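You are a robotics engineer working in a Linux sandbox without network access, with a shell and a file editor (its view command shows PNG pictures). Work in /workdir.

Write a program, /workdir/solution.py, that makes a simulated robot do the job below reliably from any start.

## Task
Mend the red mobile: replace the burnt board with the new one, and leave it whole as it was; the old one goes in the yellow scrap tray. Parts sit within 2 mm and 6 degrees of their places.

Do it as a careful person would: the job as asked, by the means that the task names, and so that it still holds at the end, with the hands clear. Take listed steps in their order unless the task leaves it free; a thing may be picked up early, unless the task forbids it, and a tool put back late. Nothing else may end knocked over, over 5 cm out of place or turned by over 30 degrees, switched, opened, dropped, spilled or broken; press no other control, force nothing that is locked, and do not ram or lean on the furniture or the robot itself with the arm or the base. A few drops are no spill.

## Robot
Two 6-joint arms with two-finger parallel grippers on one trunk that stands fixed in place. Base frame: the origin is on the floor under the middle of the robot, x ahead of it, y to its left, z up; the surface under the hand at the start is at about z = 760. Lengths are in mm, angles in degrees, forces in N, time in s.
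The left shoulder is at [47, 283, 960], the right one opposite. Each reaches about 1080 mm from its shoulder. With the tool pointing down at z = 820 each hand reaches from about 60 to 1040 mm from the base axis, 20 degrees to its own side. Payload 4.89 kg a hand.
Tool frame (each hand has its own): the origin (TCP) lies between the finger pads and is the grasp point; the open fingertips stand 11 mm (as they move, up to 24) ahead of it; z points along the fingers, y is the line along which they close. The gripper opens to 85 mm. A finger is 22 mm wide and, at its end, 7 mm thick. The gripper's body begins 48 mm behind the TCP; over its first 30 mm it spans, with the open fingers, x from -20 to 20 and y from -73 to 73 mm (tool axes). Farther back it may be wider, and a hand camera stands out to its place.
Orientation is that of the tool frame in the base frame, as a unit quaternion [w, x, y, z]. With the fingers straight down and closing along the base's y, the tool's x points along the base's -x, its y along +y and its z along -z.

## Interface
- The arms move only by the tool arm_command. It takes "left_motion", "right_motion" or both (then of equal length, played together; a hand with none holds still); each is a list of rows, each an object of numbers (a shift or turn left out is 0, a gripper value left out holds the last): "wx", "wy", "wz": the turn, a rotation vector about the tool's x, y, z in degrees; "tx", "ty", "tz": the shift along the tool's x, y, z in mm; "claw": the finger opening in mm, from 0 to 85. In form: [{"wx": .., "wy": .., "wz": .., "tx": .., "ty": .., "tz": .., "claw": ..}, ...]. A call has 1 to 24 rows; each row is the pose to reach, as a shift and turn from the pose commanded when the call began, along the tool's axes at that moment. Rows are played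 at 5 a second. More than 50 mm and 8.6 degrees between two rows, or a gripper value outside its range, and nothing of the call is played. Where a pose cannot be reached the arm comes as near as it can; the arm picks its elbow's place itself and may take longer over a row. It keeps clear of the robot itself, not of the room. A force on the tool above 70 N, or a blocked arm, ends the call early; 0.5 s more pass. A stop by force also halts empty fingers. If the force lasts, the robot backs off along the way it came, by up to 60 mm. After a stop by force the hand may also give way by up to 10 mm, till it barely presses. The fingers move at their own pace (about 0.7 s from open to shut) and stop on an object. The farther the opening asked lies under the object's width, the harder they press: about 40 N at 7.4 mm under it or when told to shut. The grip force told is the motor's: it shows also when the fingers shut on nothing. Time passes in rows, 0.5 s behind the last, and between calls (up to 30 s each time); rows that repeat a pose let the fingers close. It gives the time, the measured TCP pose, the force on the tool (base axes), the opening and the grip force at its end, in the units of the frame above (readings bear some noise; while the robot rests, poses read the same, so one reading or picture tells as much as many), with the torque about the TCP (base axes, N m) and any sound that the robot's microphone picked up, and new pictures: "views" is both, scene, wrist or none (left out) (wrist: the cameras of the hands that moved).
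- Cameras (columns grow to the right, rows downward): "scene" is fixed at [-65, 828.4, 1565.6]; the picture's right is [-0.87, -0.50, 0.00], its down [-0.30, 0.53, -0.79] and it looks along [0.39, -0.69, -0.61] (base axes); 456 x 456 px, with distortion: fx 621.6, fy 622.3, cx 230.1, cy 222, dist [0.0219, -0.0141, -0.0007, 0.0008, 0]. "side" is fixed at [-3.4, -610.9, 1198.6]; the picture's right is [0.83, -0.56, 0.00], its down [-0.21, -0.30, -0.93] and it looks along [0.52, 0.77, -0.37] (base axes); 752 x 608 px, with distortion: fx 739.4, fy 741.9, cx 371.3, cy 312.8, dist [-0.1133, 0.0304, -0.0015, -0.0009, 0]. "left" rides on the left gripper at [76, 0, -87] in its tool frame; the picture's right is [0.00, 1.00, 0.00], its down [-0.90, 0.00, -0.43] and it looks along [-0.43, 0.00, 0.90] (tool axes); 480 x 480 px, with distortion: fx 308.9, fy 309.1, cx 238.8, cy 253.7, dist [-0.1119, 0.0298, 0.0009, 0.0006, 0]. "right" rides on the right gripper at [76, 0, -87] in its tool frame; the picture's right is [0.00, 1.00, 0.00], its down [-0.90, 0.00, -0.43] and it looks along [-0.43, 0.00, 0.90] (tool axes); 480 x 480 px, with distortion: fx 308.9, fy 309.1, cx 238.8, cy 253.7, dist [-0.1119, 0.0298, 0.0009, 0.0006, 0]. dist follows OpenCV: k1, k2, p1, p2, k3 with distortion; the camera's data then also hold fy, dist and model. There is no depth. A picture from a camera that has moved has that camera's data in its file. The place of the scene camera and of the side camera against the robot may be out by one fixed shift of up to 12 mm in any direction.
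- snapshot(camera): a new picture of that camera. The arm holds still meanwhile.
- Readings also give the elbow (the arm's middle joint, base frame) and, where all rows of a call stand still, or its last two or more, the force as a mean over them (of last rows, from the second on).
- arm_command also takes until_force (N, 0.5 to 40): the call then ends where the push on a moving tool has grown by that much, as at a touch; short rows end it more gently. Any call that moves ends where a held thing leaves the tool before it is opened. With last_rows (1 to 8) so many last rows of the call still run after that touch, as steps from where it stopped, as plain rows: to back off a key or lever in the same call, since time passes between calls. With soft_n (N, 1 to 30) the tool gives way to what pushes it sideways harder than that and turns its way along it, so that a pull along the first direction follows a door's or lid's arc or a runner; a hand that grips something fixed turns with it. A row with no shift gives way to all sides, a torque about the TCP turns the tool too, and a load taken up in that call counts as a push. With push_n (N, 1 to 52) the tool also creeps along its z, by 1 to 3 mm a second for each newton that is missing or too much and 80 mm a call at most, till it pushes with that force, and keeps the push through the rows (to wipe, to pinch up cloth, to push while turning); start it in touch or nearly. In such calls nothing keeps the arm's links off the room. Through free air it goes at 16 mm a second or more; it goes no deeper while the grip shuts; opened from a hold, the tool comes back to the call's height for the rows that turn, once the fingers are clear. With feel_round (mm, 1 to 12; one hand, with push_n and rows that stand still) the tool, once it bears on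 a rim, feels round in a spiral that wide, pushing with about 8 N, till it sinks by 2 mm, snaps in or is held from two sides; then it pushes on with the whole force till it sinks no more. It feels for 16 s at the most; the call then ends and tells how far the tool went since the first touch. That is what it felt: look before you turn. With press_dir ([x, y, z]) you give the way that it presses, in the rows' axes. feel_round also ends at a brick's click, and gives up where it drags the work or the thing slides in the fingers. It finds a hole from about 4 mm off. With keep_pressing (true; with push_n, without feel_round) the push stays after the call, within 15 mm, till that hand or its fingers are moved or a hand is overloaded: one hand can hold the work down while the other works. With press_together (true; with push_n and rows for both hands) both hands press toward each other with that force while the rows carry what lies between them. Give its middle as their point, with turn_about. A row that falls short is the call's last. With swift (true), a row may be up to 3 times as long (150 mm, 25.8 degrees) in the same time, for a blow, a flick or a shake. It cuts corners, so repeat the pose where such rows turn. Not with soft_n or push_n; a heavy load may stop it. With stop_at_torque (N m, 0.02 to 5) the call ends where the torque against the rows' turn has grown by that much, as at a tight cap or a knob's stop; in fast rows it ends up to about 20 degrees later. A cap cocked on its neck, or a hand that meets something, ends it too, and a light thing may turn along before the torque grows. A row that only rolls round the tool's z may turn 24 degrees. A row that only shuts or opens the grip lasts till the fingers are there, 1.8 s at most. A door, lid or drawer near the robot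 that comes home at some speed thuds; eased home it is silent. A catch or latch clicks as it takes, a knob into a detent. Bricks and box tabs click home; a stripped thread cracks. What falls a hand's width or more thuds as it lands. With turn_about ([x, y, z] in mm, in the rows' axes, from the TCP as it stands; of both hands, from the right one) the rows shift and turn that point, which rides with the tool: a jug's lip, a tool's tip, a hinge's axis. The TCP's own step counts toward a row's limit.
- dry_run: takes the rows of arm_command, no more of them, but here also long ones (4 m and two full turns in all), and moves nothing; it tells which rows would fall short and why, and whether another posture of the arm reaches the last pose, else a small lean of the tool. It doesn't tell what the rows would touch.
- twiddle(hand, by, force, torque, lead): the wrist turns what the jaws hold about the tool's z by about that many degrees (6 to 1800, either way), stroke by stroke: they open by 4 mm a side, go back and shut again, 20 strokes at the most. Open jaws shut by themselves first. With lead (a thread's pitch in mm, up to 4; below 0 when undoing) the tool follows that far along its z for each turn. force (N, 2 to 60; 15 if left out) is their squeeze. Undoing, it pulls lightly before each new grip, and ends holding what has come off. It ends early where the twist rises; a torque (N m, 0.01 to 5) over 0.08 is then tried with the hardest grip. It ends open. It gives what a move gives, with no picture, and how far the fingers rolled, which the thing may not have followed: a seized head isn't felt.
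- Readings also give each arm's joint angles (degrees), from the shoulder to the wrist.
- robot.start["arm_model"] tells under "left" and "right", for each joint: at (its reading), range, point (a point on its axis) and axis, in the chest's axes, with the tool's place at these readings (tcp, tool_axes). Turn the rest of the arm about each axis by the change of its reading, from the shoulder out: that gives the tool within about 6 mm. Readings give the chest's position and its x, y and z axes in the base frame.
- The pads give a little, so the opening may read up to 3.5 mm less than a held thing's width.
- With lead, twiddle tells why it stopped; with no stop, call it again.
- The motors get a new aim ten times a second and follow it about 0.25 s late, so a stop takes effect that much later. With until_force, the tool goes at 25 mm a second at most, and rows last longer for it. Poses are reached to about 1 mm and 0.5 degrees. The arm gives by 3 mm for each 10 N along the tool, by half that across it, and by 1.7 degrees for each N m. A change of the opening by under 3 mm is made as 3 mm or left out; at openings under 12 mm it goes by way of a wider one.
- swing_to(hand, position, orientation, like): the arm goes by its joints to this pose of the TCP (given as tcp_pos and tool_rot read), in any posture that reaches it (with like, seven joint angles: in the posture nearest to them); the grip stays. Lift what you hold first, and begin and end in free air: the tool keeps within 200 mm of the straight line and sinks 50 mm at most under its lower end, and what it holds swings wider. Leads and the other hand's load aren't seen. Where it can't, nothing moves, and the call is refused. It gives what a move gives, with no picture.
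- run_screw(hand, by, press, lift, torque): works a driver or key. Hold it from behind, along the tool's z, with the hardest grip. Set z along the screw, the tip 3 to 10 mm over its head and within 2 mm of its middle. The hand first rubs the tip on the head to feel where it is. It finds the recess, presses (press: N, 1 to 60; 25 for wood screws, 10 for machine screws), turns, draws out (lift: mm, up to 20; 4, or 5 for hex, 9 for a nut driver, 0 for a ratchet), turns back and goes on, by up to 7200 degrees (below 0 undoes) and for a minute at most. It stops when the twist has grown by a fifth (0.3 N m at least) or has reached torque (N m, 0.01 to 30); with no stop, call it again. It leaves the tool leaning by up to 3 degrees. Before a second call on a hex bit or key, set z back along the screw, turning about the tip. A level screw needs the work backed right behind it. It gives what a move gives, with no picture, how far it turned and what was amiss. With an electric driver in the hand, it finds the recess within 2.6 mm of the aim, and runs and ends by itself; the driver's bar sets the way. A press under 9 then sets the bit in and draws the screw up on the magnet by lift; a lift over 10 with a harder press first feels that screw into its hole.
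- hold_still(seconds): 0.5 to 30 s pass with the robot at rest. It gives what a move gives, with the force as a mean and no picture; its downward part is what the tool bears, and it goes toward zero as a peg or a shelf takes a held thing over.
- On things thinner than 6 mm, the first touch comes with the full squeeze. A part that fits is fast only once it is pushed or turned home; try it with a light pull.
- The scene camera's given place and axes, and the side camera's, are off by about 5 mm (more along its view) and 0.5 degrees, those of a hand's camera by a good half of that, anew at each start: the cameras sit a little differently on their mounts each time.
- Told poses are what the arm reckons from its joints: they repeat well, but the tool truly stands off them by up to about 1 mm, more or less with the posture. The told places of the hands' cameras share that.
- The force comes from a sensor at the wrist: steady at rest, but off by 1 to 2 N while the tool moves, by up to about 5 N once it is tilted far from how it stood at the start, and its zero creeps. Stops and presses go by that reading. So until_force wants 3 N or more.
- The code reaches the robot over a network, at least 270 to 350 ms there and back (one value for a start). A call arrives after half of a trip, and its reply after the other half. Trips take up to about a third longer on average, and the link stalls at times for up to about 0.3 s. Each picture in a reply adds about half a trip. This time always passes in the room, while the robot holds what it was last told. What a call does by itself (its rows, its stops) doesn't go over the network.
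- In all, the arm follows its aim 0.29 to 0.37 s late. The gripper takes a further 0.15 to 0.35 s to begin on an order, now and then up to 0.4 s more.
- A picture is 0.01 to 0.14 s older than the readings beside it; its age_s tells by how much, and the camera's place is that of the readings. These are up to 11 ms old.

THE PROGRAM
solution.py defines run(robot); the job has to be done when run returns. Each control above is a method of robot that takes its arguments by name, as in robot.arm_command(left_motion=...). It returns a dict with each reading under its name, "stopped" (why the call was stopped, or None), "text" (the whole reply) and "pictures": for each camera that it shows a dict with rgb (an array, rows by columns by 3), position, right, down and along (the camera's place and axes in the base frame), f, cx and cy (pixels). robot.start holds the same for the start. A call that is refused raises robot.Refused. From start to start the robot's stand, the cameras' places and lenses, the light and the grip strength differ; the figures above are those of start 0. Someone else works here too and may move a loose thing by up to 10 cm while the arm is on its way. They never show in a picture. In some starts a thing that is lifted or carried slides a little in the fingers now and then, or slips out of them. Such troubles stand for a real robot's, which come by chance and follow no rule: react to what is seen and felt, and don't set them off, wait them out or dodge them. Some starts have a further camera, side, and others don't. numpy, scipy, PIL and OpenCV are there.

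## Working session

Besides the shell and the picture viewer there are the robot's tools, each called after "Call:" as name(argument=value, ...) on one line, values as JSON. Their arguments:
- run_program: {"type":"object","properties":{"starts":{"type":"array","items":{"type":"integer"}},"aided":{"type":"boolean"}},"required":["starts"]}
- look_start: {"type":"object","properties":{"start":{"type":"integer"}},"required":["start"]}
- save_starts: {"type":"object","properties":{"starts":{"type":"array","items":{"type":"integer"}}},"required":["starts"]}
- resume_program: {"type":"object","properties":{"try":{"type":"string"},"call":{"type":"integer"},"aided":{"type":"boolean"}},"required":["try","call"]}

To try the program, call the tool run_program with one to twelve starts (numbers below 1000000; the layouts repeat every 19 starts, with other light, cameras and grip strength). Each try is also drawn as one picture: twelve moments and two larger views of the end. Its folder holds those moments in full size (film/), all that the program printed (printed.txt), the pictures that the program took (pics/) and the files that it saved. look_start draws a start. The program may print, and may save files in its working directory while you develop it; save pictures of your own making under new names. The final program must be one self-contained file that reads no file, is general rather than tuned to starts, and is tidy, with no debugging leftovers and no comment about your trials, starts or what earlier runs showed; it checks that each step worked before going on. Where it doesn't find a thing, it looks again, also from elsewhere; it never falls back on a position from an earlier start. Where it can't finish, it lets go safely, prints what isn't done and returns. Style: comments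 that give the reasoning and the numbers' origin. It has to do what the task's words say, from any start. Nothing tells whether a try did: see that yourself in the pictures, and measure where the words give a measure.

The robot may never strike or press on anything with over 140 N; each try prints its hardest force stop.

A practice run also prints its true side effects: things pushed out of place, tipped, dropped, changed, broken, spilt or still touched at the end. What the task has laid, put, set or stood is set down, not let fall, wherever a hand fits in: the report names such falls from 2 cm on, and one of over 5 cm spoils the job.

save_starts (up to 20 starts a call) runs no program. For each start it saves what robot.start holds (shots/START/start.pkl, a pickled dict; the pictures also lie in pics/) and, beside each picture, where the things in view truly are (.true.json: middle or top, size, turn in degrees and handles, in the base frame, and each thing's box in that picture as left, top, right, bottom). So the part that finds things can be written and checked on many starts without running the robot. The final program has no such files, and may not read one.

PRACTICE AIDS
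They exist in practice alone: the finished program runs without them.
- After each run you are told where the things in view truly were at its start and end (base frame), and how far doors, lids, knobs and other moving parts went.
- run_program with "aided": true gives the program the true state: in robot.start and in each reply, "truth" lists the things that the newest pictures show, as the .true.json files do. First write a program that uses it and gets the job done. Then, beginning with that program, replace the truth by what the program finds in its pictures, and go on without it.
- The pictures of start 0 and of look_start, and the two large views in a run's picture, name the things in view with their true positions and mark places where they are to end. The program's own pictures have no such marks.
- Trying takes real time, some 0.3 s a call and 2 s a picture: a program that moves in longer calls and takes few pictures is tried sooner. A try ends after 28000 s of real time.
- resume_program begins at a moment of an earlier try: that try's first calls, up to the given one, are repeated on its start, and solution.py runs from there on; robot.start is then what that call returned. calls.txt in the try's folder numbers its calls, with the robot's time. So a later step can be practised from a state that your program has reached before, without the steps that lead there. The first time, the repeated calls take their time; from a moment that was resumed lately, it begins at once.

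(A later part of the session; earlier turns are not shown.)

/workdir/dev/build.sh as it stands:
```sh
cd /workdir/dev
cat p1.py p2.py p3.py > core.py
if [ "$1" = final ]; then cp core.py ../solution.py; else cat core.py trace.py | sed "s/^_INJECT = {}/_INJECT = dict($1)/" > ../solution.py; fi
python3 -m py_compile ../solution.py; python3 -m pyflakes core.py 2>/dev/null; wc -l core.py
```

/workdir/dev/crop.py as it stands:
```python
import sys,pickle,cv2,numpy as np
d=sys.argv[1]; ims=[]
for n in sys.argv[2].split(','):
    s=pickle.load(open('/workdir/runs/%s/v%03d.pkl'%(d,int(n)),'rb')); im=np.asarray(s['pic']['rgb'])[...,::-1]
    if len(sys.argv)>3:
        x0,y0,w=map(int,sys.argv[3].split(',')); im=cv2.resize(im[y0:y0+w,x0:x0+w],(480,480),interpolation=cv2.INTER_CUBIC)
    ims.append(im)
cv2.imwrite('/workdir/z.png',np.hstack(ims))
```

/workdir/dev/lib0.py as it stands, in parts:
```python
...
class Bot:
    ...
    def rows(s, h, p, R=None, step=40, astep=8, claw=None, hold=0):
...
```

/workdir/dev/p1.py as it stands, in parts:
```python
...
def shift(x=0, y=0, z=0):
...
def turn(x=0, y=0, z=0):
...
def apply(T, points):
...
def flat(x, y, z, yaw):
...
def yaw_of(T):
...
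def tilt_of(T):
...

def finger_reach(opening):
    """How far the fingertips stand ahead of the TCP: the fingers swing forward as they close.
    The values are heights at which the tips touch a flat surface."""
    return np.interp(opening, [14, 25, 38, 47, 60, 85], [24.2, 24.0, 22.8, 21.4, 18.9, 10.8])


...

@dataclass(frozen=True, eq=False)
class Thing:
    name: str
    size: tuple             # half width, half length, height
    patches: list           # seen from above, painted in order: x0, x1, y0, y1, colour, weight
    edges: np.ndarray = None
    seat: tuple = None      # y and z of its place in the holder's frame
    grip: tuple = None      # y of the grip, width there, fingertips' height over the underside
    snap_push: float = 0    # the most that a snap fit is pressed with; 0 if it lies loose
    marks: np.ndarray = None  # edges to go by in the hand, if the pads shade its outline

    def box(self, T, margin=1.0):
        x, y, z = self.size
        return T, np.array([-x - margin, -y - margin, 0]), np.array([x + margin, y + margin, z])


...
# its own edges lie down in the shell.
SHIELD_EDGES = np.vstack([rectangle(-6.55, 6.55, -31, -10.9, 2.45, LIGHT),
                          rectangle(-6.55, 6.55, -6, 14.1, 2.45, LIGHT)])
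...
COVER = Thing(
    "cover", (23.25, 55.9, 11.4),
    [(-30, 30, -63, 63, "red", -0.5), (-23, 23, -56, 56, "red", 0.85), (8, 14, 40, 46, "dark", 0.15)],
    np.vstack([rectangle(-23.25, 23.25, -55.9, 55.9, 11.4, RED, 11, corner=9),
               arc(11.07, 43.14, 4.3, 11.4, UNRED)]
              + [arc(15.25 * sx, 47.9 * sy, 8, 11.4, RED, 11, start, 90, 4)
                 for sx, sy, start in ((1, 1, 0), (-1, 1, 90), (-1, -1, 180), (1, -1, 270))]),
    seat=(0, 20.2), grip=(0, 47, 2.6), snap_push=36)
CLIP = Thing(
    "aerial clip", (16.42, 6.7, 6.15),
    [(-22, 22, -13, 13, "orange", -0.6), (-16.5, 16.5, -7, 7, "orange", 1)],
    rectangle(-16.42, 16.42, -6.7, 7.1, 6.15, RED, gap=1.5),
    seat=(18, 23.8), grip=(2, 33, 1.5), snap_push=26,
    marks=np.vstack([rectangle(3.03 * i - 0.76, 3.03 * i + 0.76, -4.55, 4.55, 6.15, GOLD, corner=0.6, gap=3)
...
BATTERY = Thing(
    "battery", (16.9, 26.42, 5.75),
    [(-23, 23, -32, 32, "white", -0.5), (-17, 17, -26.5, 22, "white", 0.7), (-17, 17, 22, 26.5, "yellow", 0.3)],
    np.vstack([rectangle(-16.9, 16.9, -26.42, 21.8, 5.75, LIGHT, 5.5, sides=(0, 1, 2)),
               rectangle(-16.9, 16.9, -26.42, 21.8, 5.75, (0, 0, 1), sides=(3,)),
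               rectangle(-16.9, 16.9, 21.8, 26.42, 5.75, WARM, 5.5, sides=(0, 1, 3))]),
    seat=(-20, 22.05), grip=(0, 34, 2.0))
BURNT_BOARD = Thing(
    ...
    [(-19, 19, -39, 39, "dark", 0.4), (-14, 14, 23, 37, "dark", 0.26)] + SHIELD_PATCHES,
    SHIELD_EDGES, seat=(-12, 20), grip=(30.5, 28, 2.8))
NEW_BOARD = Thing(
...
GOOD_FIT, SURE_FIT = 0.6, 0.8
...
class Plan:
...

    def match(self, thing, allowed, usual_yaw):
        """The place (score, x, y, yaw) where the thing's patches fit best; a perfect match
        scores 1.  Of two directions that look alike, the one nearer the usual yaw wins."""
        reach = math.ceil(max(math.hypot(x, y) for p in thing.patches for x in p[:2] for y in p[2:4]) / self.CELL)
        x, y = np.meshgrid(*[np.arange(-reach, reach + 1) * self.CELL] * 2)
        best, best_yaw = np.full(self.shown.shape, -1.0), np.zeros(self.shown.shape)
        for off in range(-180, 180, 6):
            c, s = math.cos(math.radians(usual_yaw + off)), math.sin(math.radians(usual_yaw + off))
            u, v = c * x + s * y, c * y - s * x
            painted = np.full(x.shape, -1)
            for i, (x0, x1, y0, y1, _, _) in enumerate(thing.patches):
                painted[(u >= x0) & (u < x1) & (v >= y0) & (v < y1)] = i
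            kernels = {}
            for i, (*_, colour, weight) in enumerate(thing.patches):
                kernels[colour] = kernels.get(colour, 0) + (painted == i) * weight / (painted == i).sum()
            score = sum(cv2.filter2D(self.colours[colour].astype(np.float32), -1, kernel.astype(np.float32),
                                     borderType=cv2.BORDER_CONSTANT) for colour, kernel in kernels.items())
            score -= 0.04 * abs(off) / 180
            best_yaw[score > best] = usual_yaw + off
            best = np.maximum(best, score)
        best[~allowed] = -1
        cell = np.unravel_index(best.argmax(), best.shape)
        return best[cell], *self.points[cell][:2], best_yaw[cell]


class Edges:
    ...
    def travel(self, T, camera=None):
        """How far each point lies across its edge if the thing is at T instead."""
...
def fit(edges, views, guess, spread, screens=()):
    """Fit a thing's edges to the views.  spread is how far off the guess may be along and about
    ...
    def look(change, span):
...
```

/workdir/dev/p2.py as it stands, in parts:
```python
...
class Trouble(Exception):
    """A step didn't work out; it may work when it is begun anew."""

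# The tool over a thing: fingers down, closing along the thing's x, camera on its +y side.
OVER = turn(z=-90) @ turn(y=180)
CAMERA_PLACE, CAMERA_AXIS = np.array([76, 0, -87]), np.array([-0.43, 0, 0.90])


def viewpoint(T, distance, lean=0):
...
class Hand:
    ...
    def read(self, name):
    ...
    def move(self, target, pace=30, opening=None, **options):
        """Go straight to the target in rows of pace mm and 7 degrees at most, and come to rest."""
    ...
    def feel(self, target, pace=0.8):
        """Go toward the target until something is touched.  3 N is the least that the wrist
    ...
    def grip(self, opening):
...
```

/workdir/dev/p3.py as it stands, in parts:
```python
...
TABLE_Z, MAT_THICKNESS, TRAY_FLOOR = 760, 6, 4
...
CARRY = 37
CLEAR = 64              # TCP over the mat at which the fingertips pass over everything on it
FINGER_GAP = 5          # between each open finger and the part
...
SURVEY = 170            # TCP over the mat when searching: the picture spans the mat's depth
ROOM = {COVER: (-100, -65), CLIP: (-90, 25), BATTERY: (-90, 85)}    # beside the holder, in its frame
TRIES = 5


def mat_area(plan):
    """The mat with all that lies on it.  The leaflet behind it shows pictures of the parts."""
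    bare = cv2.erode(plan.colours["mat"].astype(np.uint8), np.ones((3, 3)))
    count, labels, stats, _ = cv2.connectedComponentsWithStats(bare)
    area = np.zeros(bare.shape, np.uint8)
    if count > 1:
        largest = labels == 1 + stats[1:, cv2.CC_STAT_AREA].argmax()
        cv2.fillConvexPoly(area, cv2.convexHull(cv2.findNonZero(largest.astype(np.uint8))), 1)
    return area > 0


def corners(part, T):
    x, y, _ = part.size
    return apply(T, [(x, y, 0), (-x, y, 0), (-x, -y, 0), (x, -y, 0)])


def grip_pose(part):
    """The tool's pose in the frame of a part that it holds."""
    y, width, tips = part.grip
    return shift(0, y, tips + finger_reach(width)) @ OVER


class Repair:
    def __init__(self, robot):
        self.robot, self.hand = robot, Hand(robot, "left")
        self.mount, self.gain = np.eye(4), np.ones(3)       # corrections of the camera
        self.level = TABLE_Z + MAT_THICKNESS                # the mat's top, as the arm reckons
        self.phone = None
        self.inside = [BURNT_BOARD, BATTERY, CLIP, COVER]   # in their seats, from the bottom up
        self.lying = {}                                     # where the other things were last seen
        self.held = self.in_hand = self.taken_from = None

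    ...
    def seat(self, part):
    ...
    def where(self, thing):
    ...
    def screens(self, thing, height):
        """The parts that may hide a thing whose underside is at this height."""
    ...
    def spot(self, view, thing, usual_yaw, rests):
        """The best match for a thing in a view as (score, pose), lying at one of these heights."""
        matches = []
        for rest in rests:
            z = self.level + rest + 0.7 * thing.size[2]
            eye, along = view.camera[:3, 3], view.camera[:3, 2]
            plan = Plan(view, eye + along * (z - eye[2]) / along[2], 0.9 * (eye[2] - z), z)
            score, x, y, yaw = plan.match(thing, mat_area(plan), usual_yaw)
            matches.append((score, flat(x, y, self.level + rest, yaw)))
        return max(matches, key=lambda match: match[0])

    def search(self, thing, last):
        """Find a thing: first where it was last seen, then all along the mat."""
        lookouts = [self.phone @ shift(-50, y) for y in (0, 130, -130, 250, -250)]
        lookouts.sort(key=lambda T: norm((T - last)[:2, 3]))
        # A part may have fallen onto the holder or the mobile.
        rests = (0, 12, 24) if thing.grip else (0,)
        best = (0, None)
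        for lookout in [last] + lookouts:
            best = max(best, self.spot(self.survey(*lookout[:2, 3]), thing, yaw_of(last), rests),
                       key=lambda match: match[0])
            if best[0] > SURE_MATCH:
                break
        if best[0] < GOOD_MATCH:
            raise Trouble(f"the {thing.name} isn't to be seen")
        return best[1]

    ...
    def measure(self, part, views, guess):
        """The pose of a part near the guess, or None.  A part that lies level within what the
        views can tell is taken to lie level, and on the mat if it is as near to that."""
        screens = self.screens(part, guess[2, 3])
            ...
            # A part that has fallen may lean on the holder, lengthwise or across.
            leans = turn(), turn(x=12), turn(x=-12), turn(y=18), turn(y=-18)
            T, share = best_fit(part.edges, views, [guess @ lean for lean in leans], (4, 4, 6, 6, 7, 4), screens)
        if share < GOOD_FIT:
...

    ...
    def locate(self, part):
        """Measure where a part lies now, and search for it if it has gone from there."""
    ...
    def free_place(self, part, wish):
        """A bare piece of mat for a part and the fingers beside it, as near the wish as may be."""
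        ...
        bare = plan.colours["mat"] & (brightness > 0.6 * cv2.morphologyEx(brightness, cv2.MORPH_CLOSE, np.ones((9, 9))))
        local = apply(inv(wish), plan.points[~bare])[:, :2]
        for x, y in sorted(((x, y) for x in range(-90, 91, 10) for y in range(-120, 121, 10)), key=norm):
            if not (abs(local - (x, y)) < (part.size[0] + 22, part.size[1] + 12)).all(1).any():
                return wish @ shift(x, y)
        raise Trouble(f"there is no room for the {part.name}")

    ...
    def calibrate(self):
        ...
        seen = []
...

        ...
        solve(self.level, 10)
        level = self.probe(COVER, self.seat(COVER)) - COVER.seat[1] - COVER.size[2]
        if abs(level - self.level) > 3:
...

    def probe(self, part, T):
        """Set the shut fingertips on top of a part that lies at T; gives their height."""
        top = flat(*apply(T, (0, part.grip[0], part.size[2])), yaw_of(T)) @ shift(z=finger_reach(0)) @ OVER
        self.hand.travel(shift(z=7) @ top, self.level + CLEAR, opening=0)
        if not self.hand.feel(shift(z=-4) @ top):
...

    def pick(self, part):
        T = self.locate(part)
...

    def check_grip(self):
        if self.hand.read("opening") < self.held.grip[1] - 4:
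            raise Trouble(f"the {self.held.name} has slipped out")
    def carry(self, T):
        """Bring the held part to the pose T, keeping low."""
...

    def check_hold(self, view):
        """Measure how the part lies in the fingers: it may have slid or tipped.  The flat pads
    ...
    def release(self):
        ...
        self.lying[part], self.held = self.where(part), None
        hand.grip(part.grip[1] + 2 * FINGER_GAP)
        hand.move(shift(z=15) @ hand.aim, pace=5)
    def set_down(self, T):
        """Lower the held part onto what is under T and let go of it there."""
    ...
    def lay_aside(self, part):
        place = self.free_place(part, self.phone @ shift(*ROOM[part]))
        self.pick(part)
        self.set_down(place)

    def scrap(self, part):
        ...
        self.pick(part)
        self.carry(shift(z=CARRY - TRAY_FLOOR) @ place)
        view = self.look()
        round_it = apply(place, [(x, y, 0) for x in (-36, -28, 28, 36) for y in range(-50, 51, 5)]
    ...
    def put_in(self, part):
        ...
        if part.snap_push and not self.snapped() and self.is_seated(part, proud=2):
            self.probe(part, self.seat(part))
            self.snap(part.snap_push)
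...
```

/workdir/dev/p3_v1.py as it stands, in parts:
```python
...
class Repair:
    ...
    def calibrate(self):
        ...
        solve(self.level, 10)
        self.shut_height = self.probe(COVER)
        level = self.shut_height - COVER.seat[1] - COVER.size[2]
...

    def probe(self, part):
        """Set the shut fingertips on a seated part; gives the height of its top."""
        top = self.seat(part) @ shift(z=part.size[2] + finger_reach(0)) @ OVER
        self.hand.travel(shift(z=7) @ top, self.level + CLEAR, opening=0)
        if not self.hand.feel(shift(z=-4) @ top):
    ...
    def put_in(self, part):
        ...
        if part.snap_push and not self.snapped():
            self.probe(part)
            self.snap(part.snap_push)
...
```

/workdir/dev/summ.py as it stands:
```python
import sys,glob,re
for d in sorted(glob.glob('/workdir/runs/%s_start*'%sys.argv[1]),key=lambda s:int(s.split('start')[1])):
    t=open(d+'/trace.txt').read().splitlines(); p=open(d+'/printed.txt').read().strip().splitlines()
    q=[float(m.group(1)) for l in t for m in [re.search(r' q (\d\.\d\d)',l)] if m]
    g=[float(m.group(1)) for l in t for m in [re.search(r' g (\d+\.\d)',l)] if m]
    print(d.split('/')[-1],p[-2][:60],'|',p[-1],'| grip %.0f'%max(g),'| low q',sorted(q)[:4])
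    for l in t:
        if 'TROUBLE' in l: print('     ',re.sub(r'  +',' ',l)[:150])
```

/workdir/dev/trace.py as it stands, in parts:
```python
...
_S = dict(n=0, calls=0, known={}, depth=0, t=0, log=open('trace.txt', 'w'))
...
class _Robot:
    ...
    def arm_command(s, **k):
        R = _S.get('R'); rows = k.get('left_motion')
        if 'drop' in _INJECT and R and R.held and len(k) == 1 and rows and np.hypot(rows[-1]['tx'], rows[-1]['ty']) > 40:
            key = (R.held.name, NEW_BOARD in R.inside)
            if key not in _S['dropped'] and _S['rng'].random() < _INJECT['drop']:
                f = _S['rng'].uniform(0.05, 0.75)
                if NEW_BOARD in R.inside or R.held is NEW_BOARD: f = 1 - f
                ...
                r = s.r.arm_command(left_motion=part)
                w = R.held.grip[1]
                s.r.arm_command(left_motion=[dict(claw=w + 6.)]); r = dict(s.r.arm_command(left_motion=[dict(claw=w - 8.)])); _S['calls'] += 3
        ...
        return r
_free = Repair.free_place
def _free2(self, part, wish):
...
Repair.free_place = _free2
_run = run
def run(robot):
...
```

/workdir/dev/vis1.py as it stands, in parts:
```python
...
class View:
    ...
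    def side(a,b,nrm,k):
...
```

```bash
cd /workdir; for s in 113 114 115 116 117 118; do echo == $s; awk '/INJECT/{print; n=$5; k=1; next} k&&/TRUTH/&&index($0,n){print; k=0}' runs/027_start$s/trace.txt | sed 's/  */ /g' | cut -c1-100; done; sed -n '/INJECT drop battery/,$p' runs/027_start118/trace.txt | grep -A12 -m1 "> drag" | cut -c1-170; grep TRUTH runs/027_start118/trace.txt | tail -4;  sed -n '/INJECT drop aerial/,$p' runs/027_start113/trace.txt | grep -B7 -A10 -m1 "> drag" | cut -c1-170; sed -n '/INJECT drop aerial/,$p' runs/027_start116/trace.txt | grep  -A8 -m1 "> drag" | cut -c1-170
```

```text
== 113
 40 71.0 INJECT drop cover 0.47 [407.9, -41.2, 826.7] 38.9
 44 81.2 TRUTH battery cover [405.0, -40.0, 782.0] 1.0 21 [766.0, 797.0]
 81 137.9 INJECT drop aerial clip 0.31 [426.1, 12.1, 827.5] 24.8
 85 149.3 TRUTH aerial clip [413.0, 10.0, 779.0] 0.0 40 [766.0, 792.0]
== 114
 38 67.8 INJECT drop cover 0.40 [365.5, 15.7, 825.8] 38.8
 42 78.2 TRUTH battery cover [362.0, 13.0, 783.0] 7.0 31 [766.0, 800.0]
 91 155.3 INJECT drop aerial clip 0.41 [368.4, 64.1, 827.7] 25.2
 95 166.3 TRUTH aerial clip [336.0, 61.0, 769.0] 0.0 180 [766.0, 772.0]
== 115
 39 70.0 INJECT drop cover 0.66 [432.2, -102.6, 825.8] 39.3
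 43 81.3 TRUTH battery cover [432.0, -103.0, 772.0] 0.0 0 [766.0, 777.0]
== 116
 40 73.9 INJECT drop cover 0.24 [428.4, -75.2, 826.2] 38.9
 44 84.8 TRUTH battery cover [406.0, -74.0, 783.0] 0.0 32 [766.0, 800.0]
137 240.3 INJECT drop aerial clip 0.71 [391.8, -33.9, 827.7] 25.2
141 251.8 TRUTH aerial clip [392.0, -36.0, 769.0] 0.0 0 [766.0, 772.0]
== 117
 40 70.8 INJECT drop cover 0.53 [346.8, -44.2, 826.2] 38.9
 44 82.3 TRUTH battery cover [346.0, -45.0, 780.0] 1.0 20 [766.0, 794.0]
 87 148.1 INJECT drop aerial clip 0.31 [377.0, 12.7, 827.4] 25.1
 91 159.1 TRUTH aerial clip [362.0, 10.0, 778.0] 2.0 37 [766.0, 791.0]
== 118
 40 69.9 INJECT drop cover 0.29 [421.8, -29.2, 826.4] 38.7
 44 80.8 TRUTH battery cover [367.0, -29.0, 772.0] 0.0 180 [766.0, 777.0]
 87 149.8 INJECT drop aerial clip 0.14 [441.1, 10.9, 827.9] 24.7
 91 161.0 TRUTH aerial clip [439.0, 11.0, 792.0] -1.0 16 [785.0, 800.0]
128 218.4 INJECT drop battery 0.75 [387.5, 48.3, 827.1] 26.0
132 230.3 TRUTH small battery [387.0, 48.0, 769.0] 2.0 0 [766.0, 772.0]
150 258.0      > drag (battery)
150 258.0        > free_place (battery [385.9 47.8 765.6 y1.7 t0.0])
153 262.3        < free_place  = [315.4 65.8 765.6 y1.7 t0.0]
153 262.3        > probe (battery [385.9 47.8 765.6 y1.7 t0.0])
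156 270.3                . {'until_force': 3.0} [385.9, 47.8, 795.4] F [0.1, -0.1, 1.0] op 0.0 g 27.2 stopped in row 13 (left hand): the force on the tool changed by as m
156 270.3        < probe  = 771.20
157 276.1              . {'push_n': 4.0} [316.3, 65.4, 789.5] F [4.2, -0.5, 5.0] op 0.0 g 28.4  
157 276.1    TROUBLE pick the fingers didn't get down beside the battery
157 276.1  > let_go ()
158 278.7          . {} [315.7, 65.4, 790.3] F [-0.7, 0.0, 1.4] op 9.9 g 0.1  
159 280.7  > lay_aside (battery)
159 280.7    > free_place (battery [362.5 74.5 765.6 y0.5 t0.0])
161 282.9    < free_place  = [322.5 74.2 765.6 y0.5 t0.0]
114 199.3            TRUTH aerial clip [365.0, 15.0, 769.0] 2.0 0 [766.0, 772.0]
114 199.3            TRUTH burnt board [454.0, -22.0, 790.0] 1.0 0 [786.0, 794.0]
132 230.3            TRUTH small battery [387.0, 48.0, 769.0] 2.0 0 [766.0, 772.0]
132 230.3            TRUTH aerial clip [365.0, 13.0, 769.0] -1.0 0 [766.0, 772.0]
107 180.8           fit n58 (v33 v34) q 0.36 [ -0.6   -0.67   0.15  10.53 -15.36   0.68] -> [413.1 3.6 766.1 y-16.0 t15.2]
107 180.8           fit n58 (v33 v34) q 0.30 [ -0.43  -0.99  -0.72   0.56 -22.39  -3.52] -> [413.0 3.2 765.2 y-21.6 t4.4]
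107 180.8           fit n58 (v33 v34) q 0.72 [  2.51   3.93   8.11   5.71 -11.15   9.79] -> [415.0 7.8 774.3 y-6.8 t29.3]
107 180.8        < measure (aerial clip (v33 v34) [413.9 4.0 765.8 y-18.1 t0.0]) = [415.0 7.8 774.3 y-6.8 t29.3]
107 180.8      < locate  = [415.0 7.8 774.3 y-6.8 t29.3]
110 188.0            . {'until_force': 3.0} [402.2, 10.4, 798.2] F [-1.1, 1.6, -0.2] op 42.8 g 0.1 stopped in row 7 (left hand): the force on the tool changed by as much 
111 188.0         fit n58 (v35) q 0.64 [-0.51  0.7  -0.02 -0.   -0.    1.66] -> [414.7 8.5 774.0 y-5.4 t29.3]
111 188.0      > drag (aerial clip)
111 188.0        > free_place (aerial clip [415.0 7.8 774.3 y-6.8 t29.3])
114 192.6        < free_place  = [368.9 43.5 765.8 y-6.8 t0.0]
114 192.6        > probe (aerial clip [415.0 7.8 774.3 y-6.8 t29.3])
117 198.6                . {'until_force': 3.0} [412.5, 9.9, 810.3] F [-0.4, 0.1, 0.4] op 0.0 g 26.2 stopped in row 5 (left hand): the force on the tool changed by as muc
117 198.6        < probe  = 786.10
118 204.3              . {'push_n': 4.0} [368.7, 44.2, 790.0] F [3.9, -3.4, 5.7] op 0.0 g 23.4  
118 204.3    TROUBLE pick the fingers didn't get down beside the aerial clip
118 204.3  > let_go ()
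119 206.2          . {} [368.6, 44.4, 790.5] F [1.7, 0.2, 0.5] op 9.6 g 0.1  
120 208.2  > lay_aside (aerial clip)
159 277.5      > drag (aerial clip)
159 277.5        > free_place (aerial clip [391.7 -35.7 765.7 y0.3 t0.0])
162 282.0        < free_place  = [371.6 -5.8 765.7 y0.3 t0.0]
162 282.0        > probe (aerial clip [391.7 -35.7 765.7 y0.3 t0.0])
165 289.9                . {'until_force': 3.0} [391.1, -33.5, 796.1] F [0.4, 0.3, 1.6] op 0.0 g 20.2 stopped in row 12 (left hand): the force on the tool changed by as m
165 289.9        < probe  = 771.90
166 295.8              . {'push_n': 4.0} [372.3, -4.9, 789.9] F [1.7, -4.1, 4.0] op 0.0 g 19.5  
166 295.8    TROUBLE pick the fingers didn't get down beside the aerial clip
166 295.8  > let_go ()
```

```bash
cd /workdir; grep -A3 "is_seated (burnt board)" runs/026_start4/trace.txt | head -3 | cut -c1-100; python3 dev/crop.py 026_start4 22,23,12 130,90,220
```

```text
 83 159.3        > is_seated (burnt board)
 83 159.3          > view_phone (-12)
 85 163.1                  TRUTH small battery [365.0, 75.0, 769.0] 0.0 0 [766.0, 772.0]
```

View /workdir/z.png

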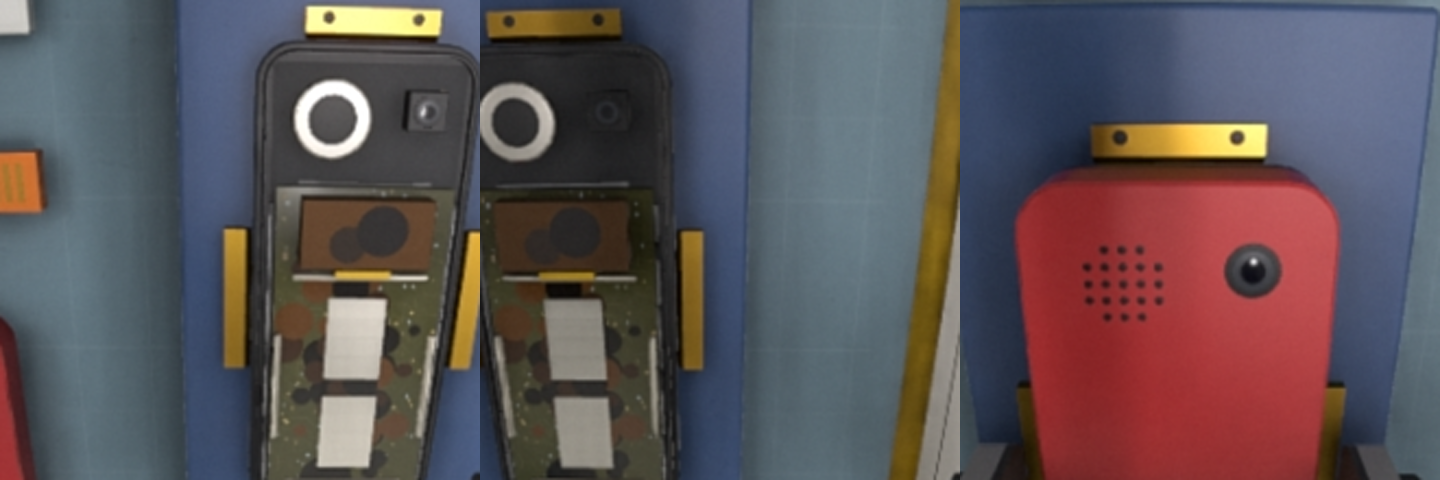

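```bash
cd /workdir/dev; python3 - <<'EOF'
def rep(a,b):
    global s
    assert s.count(a)==1,(s.count(a),a)
    s=s.replace(a,b)
s=open('p1.py').read()
rep('''@dataclass(frozen=True, eq=False)
class Thing:''','''@dataclass(frozen=True)
class Grip:
    y: float                # where along the part
    width: float
    tips: float             # the fingertips' height over the part's underside
    endwise: bool = False   # the fingers close along the part's y instead of its x

    def tool(self, T):
        """The tool's pose on a part at T; endwise, the way round that the wrist reaches."""
        yaw = math.copysign(90, 45 - yaw_of(T)) if self.endwise else 0
        return T @ shift(0, self.y, self.tips + finger_reach(self.width)) @ turn(z=yaw) @ OVER


@dataclass(frozen=True, eq=False)
class Thing:''')
rep("    grip: tuple = None      # y of the grip, width there, fingertips' height over the underside\n",
    "    grips: tuple = ()       # the first for the work, the others to get it out of a tight spot\n")
rep("grip=(0, 47, 2.6), snap_push=36)","grips=(Grip(0, 47, 2.6), Grip(0, 47, 7), Grip(35, 47, 4), Grip(-35, 47, 4)), snap_push=36)")
rep("grip=(2, 33, 1.5), snap_push=26,","grips=(Grip(2, 33, 1.5), Grip(0, 13.6, 1.5, endwise=True)), snap_push=26,")
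rep("grip=(0, 34, 2.0))","grips=(Grip(0, 34, 2), Grip(0, 53, 1.5, endwise=True)))")
rep("SHIELD_EDGES, seat=(-12, 20), grip=(30.5, 28, 2.8))","SHIELD_EDGES, seat=(-12, 20), grips=BOARD_GRIPS)")
rep("    seat=(-12, 20), grip=(30.5, 28, 2.8))","    seat=(-12, 20), grips=BOARD_GRIPS)")
rep("SHIELD_EDGES = np.vstack(","BOARD_GRIPS = Grip(30.5, 28, 2.8), Grip(30.2, 14.5, 3.3, endwise=True)\nSHIELD_EDGES = np.vstack(")
rep('''def finger_reach(opening):''','''# The tool over a thing: fingers down, closing along the thing's x, camera on its +y side.
OVER = turn(z=-90) @ turn(y=180)


def finger_reach(opening):''')
rep("    def match(self, thing, allowed, usual_yaw):","    def match(self, thing, handicap, usual_yaw):")
rep("        best[~allowed] = -1\n","        best -= handicap\n")
open('p1.py','w').write(s)

s=open('p2.py').read()
rep('''# The tool over a thing: fingers down, closing along the thing's x, camera on its +y side.
OVER = turn(z=-90) @ turn(y=180)
''','')
open('p2.py','w').write(s)

s=open('p3.py').read()
rep('''ROOM = {COVER: (-100, -65), CLIP: (-90, 25), BATTERY: (-90, 85)}    # beside the holder, in its frame
''','''# Where the parts wait, in the holder's frame.  A part that slips out sideways over the holder's
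# 16 mm step may roll onto its back, while lengthwise it only comes to lean there.  So cover and
# battery cross that step lengthwise, and the little clip stays on the shell's deck.
WAITING = {COVER: flat(-112, -60, 0, 90), BATTERY: flat(-100, 50, 0, 90), CLIP: shift(-0.5, 43, 23)}
''')
i=s.index("def mat_area"); j=s.index("def corners")
s=s[:i]+'''def off_mat(plan):
    """The handicap for each place in a search: none on the mat, some on the table within 10 cm
    of it, and a full one behind it, where the leaflet shows pictures of the parts."""
    bare = cv2.erode(plan.colours["mat"].astype(np.uint8), np.ones((3, 3)))
    count, labels, stats, _ = cv2.connectedComponentsWithStats(bare)
    mat = np.zeros(bare.shape, np.uint8)
    if count > 1:
        largest = labels == 1 + stats[1:, cv2.CC_STAT_AREA].argmax()
        cv2.fillConvexPoly(mat, cv2.convexHull(cv2.findNonZero(largest.astype(np.uint8))), 1)
    cells = round(100 / plan.CELL)
    near = cv2.dilate(mat, np.ones((2 * cells, cells)), anchor=(0, cells))
    return np.select([mat > 0, near > 0], [0, 0.2], 1)


'''+s[j:]
i=s.index("def grip_pose"); j=s.index("class Repair")
s=s[:i]+s[j:]
rep("plan.match(thing, mat_area(plan), usual_yaw)","plan.match(thing, off_mat(plan), usual_yaw)")
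rep("rests = (0, 12, 24) if thing.grip else (0,)","rests = (0, 8, 16, 24) if thing.grips else (0,)")
rep("self.held = self.in_hand = self.taken_from = None","self.held = self.grip = self.in_hand = self.taken_from = None")
rep('''            leans = turn(), turn(x=12), turn(x=-12), turn(y=18), turn(y=-18)
''','''            leans = [turn()] + [lean for a in (13, -13, 27, -27) for lean in (turn(x=a), turn(y=1.3 * a))]
''')
rep('''        local = apply(inv(wish), plan.points[~bare])[:, :2]
        for x, y in sorted(((x, y) for x in range(-90, 91, 10) for y in range(-120, 121, 10)), key=norm):
            if not (abs(local - (x, y)) < (part.size[0] + 22, part.size[1] + 12)).all(1).any():
                return wish @ shift(x, y)
''','''        offsets = sorted(((x, y) for x in range(-150, 151, 6) for y in range(-150, 151, 6)), key=norm)
        for frame in (wish, flat(*wish[:3, 3], yaw_of(self.phone))):
            taken = apply(inv(frame), plan.points[~bare])[:, :2]
            for x, y in offsets:
                # An open finger needs 12 mm; the rest is for what a search can't see exactly.
                if not (abs(taken - (x, y)) < (part.size[0] + 20, part.size[1] + 6)).all(1).any():
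                    return frame @ shift(x, y)
''')
rep('''        """Set the shut fingertips on top of a part that lies at T; gives their height."""
        top = flat(*apply(T, (0, part.grip[0], part.size[2])), yaw_of(T)) @ shift(z=finger_reach(0)) @ OVER
''','''        """Set the shut fingertips on a seated part; gives the height of its top."""
        top = self.seat(part) @ shift(z=part.size[2] + finger_reach(0)) @ OVER
''')
rep("def probe(self, part, T):","def probe(self, part):")
rep("self.probe(COVER, self.seat(COVER))","self.probe(COVER)")
rep("self.probe(part, self.seat(part))","self.probe(part)")
i=s.index("    def pick(self"); j=s.index("    def check_grip")
s=s[:i]+'''    def take(self, part, grip):
        """Lift a part with this grip.  Tells whether there was room for the hand."""
        T, hand = self.locate(part), self.hand
        tool = grip.tool(T)
        if apply(tool, HAND_CORNERS)[:, 2].min() < self.level + 22:
            return False
        hand.travel(tool @ shift(z=-part.size[2] - 3), self.level + CLEAR + tilt_of(T),
                    opening=grip.width + 2 * FINGER_GAP)
        hand.feel(tool, pace=1.5)
        # A last look, as someone may have moved it meanwhile.
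        now, share = fit(part.edges, [self.look()], T, (1.5, 1.5, 0.1, 0.1, 0.1, 1.5), self.screens(part, T[2, 3]))
        if share < GOOD_FIT - 0.1 or norm((now - T)[:3, 3]) > 2.5:
            raise Trouble(f"the {part.name} has moved")
        if (inv(tool) @ hand.tool)[2, 3] < -1.2:
            hand.move(hand.aim @ shift(z=-10), pace=5)
            return False
        # 8 mm under the width gives the full squeeze; the pads give by up to 3.5 mm.
        if not -3.5 < hand.grip(grip.width - 8) - grip.width < 2.5:
            raise Trouble(f"the {part.name} isn't gripped")
        self.held, self.grip, self.in_hand, self.taken_from = part, grip, inv(hand.tool) @ now, T
        self.lying.pop(part, None)
        if part in self.inside:
            self.inside.remove(part)
        # Slowly until it is out of its pocket or snap fit.
        hand.move(shift(z=8) @ hand.aim, pace=1.5)
        self.hover(T, yaw_of(T))
        return True

    def pick(self, part):
        """Lift a part with its working grip.  If it is hemmed in, first set it out in the open."""
        if self.take(part, part.grips[0]):
            return
        if part in self.lying:
            place = self.free_place(part, self.lying[part])
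            if any(self.take(part, grip) for grip in part.grips[1:]):
                self.set_down(place)
        if not self.take(part, part.grips[0]):
            raise Trouble(f"the fingers find no room beside the {part.name}")

'''+s[j:]
rep("self.held.grip[1] - 4","self.grip.width - 4")
rep('''    def check_hold(self''','''    def hover(self, T, yaw):
        """Hold the part level, at this yaw, at the carrying height over T."""
        self.carry(flat(*T[:2, 3], self.level + CARRY, yaw))

    def check_hold(self''')
rep("hand.grip(part.grip[1] + 2 * FINGER_GAP)","hand.grip(self.grip.width + 2 * FINGER_GAP)")
rep('''        place = self.free_place(part, self.phone @ shift(*ROOM[part]))
        self.pick(part)
        self.set_down(place)
''','''        # A part that has slipped out onto the mat may as well wait there.
        if part in self.lying and self.locate(part)[2, 3] < self.level + 1:
            return
        room = None if part is CLIP else self.free_place(part, self.phone @ WAITING[part])
        self.pick(part)
        place = self.phone @ WAITING[part] if room is None else room
        self.hover(self.where(part), yaw_of(place))
        self.set_down(place)
''')
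rep("        self.carry(shift(z=CARRY - TRAY_FLOOR) @ place)\n","        self.hover(place, yaw_of(place))\n")
rep('''        self.pick(part)
        # Part and mobile are measured''','''        self.pick(part)
        self.hover(self.seat(part), yaw_of(self.where(part)))
        # Part and mobile are measured''')
rep('''TRIES = 5
''','''# The corners of the gripper's body and of its camera, which come low when the tool leans.
HAND_CORNERS = [(0, -73, -48), (0, 73, -48), (95, 0, -72)]
TRIES = 6
''')
open('p3.py','w').write(s)
s=open('trace.py').read()
rep("w = R.held.grip[1]","w = R.grip.width")
rep("'pick', ","'pick', 'take', ")
rep('''np.hypot(rows[-1]['tx'], rows[-1]['ty']) > 40:''','''np.hypot(rows[-1]['tx'], rows[-1]['ty']) > 15:''')
rep('''f = _S['rng'].uniform(0.05, 0.75)''','''f = _S['rng'].uniform(0.05, 0.8)''')
i=s.index("_free = Repair"); j=s.index("_run = run")
s=s[:i]+s[j:]
open('trace.py','w').write(s)
EOF
sh build.sh; cat > drops.sh <<'EOF'
for d in /workdir/runs/$1_start*; do echo "== $(basename $d): $(tail -2 $d/printed.txt | cut -c1-50 | tr '\n' ' ')"; awk '/INJECT/{printf "%s",$0; n=$5; k=1; next} k&&/TRUTH/&&index($0,n=="battery"?"small":n){print; k=0} /TROUBLE/&&!/left the tool/{print} /take \(.*(endwise=True|tips=[47])/{print}' $d/trace.txt | sed -E 's/  */ /g; s/\.0([], ])/\1/g; s/INJECT drop //; s/\] [0-9.]+ ?[0-9]+ [0-9.]+ TRUTH [a-z ]+/] -> /' | cut -c1-120; done
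EOF
```

```text
963 core.py
```

Call:
run_program(starts=[119,120], aided=true)

```text
start 119: the program ran to its end; ended at 478 s after 262 calls; force stops 0; side effects: none; picture: runs/028_start119/film.png
truly, at the start (base frame, mm): new board middle [415.0, 215.0, 777.0], turned -90.0 degrees; keypad shell middle [405.0, 40.0, 787.0], turned -90.0 degrees; battery cover middle [405.0, 40.0, 792.0], turned -90.0 degrees; yellow scrap tray top [395.0, -165.0, 770.0], turned -90.0 degrees; suction cup middle [600.0, 340.0, 781.0], turned 90.0 degrees; leaflet middle [595.0, 80.0, 893.0], turned -90.0 degrees; cleaning brush middle [762.0, -217.0, 772.0], turned 63.0 degrees; precision screwdriver middle [736.0, -178.0, 770.0], turned 60.0 degrees; screwdriver swivel cap middle [766.0, -125.0, 770.0], turned to -0.0 degrees (shut 0.0, open 360.0); sim card middle [730.0, -355.0, 762.0], turned 92.0 degrees; sim card middle [730.0, -376.0, 762.0], turned -177.0 degrees; repair mat middle [825.0, -275.0, 762.0], turned 90.0 degrees; pry tool middle [824.0, -160.0, 763.0], turned 54.0 degrees; volume key middle [712.0, -408.0, 763.0], turned 67.0 degrees; sim tray middle [737.0, -399.0, 765.0], turned 95.0 degrees; inner frame middle [784.0, -58.0, 766.0], turned -1.0 degrees
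truly, at the end (base frame, mm): new board middle [405.0, 28.0, 790.0], turned -90.0 degrees; keypad shell middle [405.0, 40.0, 787.0], turned -90.0 degrees; battery cover middle [405.0, 40.0, 792.0], turned -90.0 degrees; burnt board middle [393.0, -167.0, 774.0], turned -90.0 degrees; yellow scrap tray top [395.0, -165.0, 770.0], turned -90.0 degrees; scrap tray middle [395.0, -165.0, 775.0], turned -90.0 degrees; phone holder middle [405.0, 33.0, 775.0], turned -90.0 degrees; job board middle [355.0, 40.0, 766.0], turned -90.0 degrees; leaflet middle [595.0, 80.0, 893.0], turned -90.0 degrees; picture frame strut middle [425.0, -626.0, 798.0], turned to 0.0 degrees (shut -88.0, open 0.0); picture frame middle [503.0, -626.0, 818.0], turned 90.0 degrees; inner frame middle [784.0, -58.0, 766.0], turned -1.0 degrees; back cover middle [789.0, -55.0, 761.0], turned 0.0 degrees; sim card middle [730.0, -376.0, 762.0], turned -177.0 degrees
truly, parts that move: screwdriver swivel cap turns from 0 (shut) to 360 (open) degrees: -0 at the start, -0 to -0 on the way, -0 at the end; picture frame strut turns from -88 (shut) to 0 (open) degrees: 0 at the start, 0 to 0 on the way, 0 at the end
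The mobile is mended.
calls 262 time 477.1 pics 69

start 120: the program ran to its end; ended at 465 s after 257 calls; force stops 0; side effects: none; picture: runs/028_start120/film.png
truly, at the start (base frame, mm): new board middle [515.0, 115.0, 777.0], turned -90.0 degrees; keypad shell middle [505.0, -60.0, 787.0], turned -90.0 degrees; battery cover middle [505.0, -60.0, 792.0], turned -90.0 degrees; yellow scrap tray top [495.0, -265.0, 770.0], turned -90.0 degrees; leaflet middle [695.0, -20.0, 893.0], turned -90.0 degrees; suction cup middle [700.0, 240.0, 781.0], turned 90.0 degrees; scrap tray middle [495.0, -265.0, 775.0], turned -90.0 degrees; phone holder middle [505.0, -67.0, 775.0], turned -90.0 degrees; job board middle [455.0, -60.0, 766.0], turned -90.0 degrees
truly, at the end (base frame, mm): new board middle [505.0, -72.0, 790.0], turned -90.0 degrees; keypad shell middle [505.0, -60.0, 787.0], turned -90.0 degrees; battery cover middle [505.0, -60.0, 792.0], turned -90.0 degrees; burnt board middle [496.0, -266.0, 774.0], turned -90.0 degrees; yellow scrap tray top [495.0, -265.0, 770.0], turned -90.0 degrees; scrap tray middle [495.0, -265.0, 775.0], turned -90.0 degrees; phone holder middle [505.0, -68.0, 775.0], turned -90.0 degrees; job board middle [455.0, -60.0, 766.0], turned -90.0 degrees; leaflet middle [695.0, -20.0, 893.0], turned -90.0 degrees; precision screwdriver middle [836.0, -278.0, 770.0], turned 60.0 degrees; picture frame strut middle [525.0, -726.0, 798.0], turned to 0.0 degrees (shut -88.0, open 0.0); screwdriver swivel cap middle [866.0, -225.0, 770.0], turned to -0.0 degrees (shut 0.0, open 360.0); cleaning brush middle [862.0, -317.0, 772.0], turned 63.0 degrees; inner frame middle [884.0, -158.0, 766.0],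 turned -1.0 degrees; picture frame middle [603.0, -726.0, 818.0], turned 90.0 degrees; sim card middle [830.0, -455.0, 762.0], turned 92.0 degrees
truly, parts that move: screwdriver swivel cap turns from 0 (shut) to 360 (open) degrees: -0 at the start, -0 to -0 on the way, -0 at the end; picture frame strut turns from -88 (shut) to 0 (open) degrees: 0 at the start, 0 to 0 on the way, 0 at the end
The mobile is mended.
calls 257 time 464.4 pics 66
```

```bash
cd /workdir; for s in 119 120; do grep -h "TRUTH\|< free_place" runs/028_start$s/trace.txt | sed -n 5,22p | sed 's/  */ /g'; done | head -24; sed -n '/> put_in (aerial clip)/,/> put_in (cover)/p' runs/028_start119/trace.txt | grep -v "view_phone\|> \|TRUTH" | sed 's/  */ /g' | cut -c1-125; python3 dev/summ.py 028; cd dev; sh build.sh drop=1
```

```text
 26 53.5 < free_place = [293.0 -20.4 765.5 y90.1 t0.0]
 47 94.8 TRUTH small battery [405.0, 20.0, 791.0] 0.0 0 [788.0, 794.0]
 47 94.8 TRUTH aerial clip [405.0, 58.0, 793.0] 0.0 0 [790.0, 796.0]
 47 94.8 TRUTH battery cover [293.0, -21.0, 772.0] 90.0 0 [766.0, 777.0]
 47 94.8 TRUTH burnt board [405.0, 28.0, 790.0] 0.0 0 [786.0, 794.0]
 65 125.4 TRUTH aerial clip [404.0, 83.0, 794.0] 0.0 2 [790.0, 797.0]
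 65 125.4 < free_place = [305.1 89.5 765.5 y90.0 t0.0]
 88 170.9 TRUTH small battery [305.0, 89.0, 769.0] 90.0 0 [766.0, 772.0]
100 191.3 TRUTH burnt board [394.0, -167.0, 806.0] 0.0 1 [802.0, 810.0]
108 206.0 TRUTH burnt board [393.0, -167.0, 774.0] 0.0 0 [770.0, 777.0]
114 214.3 TRUTH aerial clip [403.0, 83.0, 792.0] -1.0 9 [786.0, 798.0]
131 242.9 TRUTH new board [405.0, 28.0, 807.0] 0.0 0 [803.0, 811.0]
135 247.8 TRUTH new board [405.0, 28.0, 798.0] 0.0 0 [794.0, 802.0]
144 267.6 TRUTH new board [405.0, 28.0, 790.0] 0.0 0 [786.0, 794.0]
144 267.6 TRUTH aerial clip [403.0, 83.0, 792.0] -2.0 9 [786.0, 798.0]
165 303.0 TRUTH small battery [405.0, 19.0, 806.0] 0.0 0 [803.0, 809.0]
168 306.4 TRUTH small battery [406.0, 20.0, 799.0] 0.0 1 [795.0, 802.0]
177 325.6 TRUTH small battery [405.0, 20.0, 791.0] 0.0 0 [788.0, 794.0]
 26 53.5 < free_place = [392.9 -120.5 765.8 y90.0 t0.0]
 47 95.4 TRUTH small battery [505.0, -80.0, 791.0] 0.0 0 [788.0, 794.0]
 47 95.4 TRUTH aerial clip [505.0, -42.0, 793.0] 0.0 0 [790.0, 796.0]
 47 95.4 TRUTH battery cover [392.0, -121.0, 772.0] 90.0 0 [766.0, 777.0]
 47 95.4 TRUTH burnt board [505.0, -72.0, 790.0] 0.0 0 [786.0, 794.0]
 65 126.0 TRUTH aerial clip [504.0, -16.0, 794.0] 0.0 2 [790.0, 797.0]
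187 337.0 < measure (aerial clip (v48 v49) [404.1 82.8 790.4 y-0.2 t0.0]) = [403.4 83.3 788.6 y-2.0 t9.0]
187 337.0 < locate = [403.4 83.3 788.6 y-2.0 t9.0]
190 343.9 . {'until_force': 3.0} [399.2, 85.9, 813.4] F [0.2, -1.3, 1.7] op 43.3 g 0.0 
192 346.9 . {} [399.4, 85.6, 813.9] F [-0.2, -0.4, 3.0] op 33.2 g 33.6 
195 352.4 < take = True
203 363.2 . {'until_force': 3.0} [405.6, 59.4, 815.9] F [-0.4, 0.1, 1.5] op 33.2 g 33.0 stopped in row 9 (left hand): the for
204 369.0 . {'push_n': 4.0, 'soft_n': 2.0} [405.5, 59.1, 815.8] F [-0.3, -1.3, 4.0] op 33.2 g 33.1 
205 371.6 . {'push_n': 8.7, 'soft_n': 3.0} [405.7, 58.9, 815.7] F [-0.8, -1.0, 8.2] op 33.2 g 33.1 
206 374.2 . {'push_n': 14.4, 'soft_n': 3.0} [405.5, 59.0, 814.7] F [-3.1, -0.4, 14.0] op 33.2 g 33.1 snap
207 376.8 . {'push_n': 1.5, 'soft_n': 3.0} [405.5, 59.0, 814.8] F [-0.4, -2.2, 0.7] op 33.2 g 32.7 
208 378.4 . {} [405.5, 59.0, 814.8] F [-0.4, -1.9, 0.5] op 43.3 g 0.1 
213 384.6 < is_seated = True
028_start119 The mobile is mended. | calls 262 time 477.1 pics 69 | grip 34 | low q [0.0, 0.0, 0.0, 0.01]
028_start120 The mobile is mended. | calls 257 time 464.4 pics 66 | grip 32 | low q [0.72, 0.77, 0.83, 0.88]
963 core.py
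```

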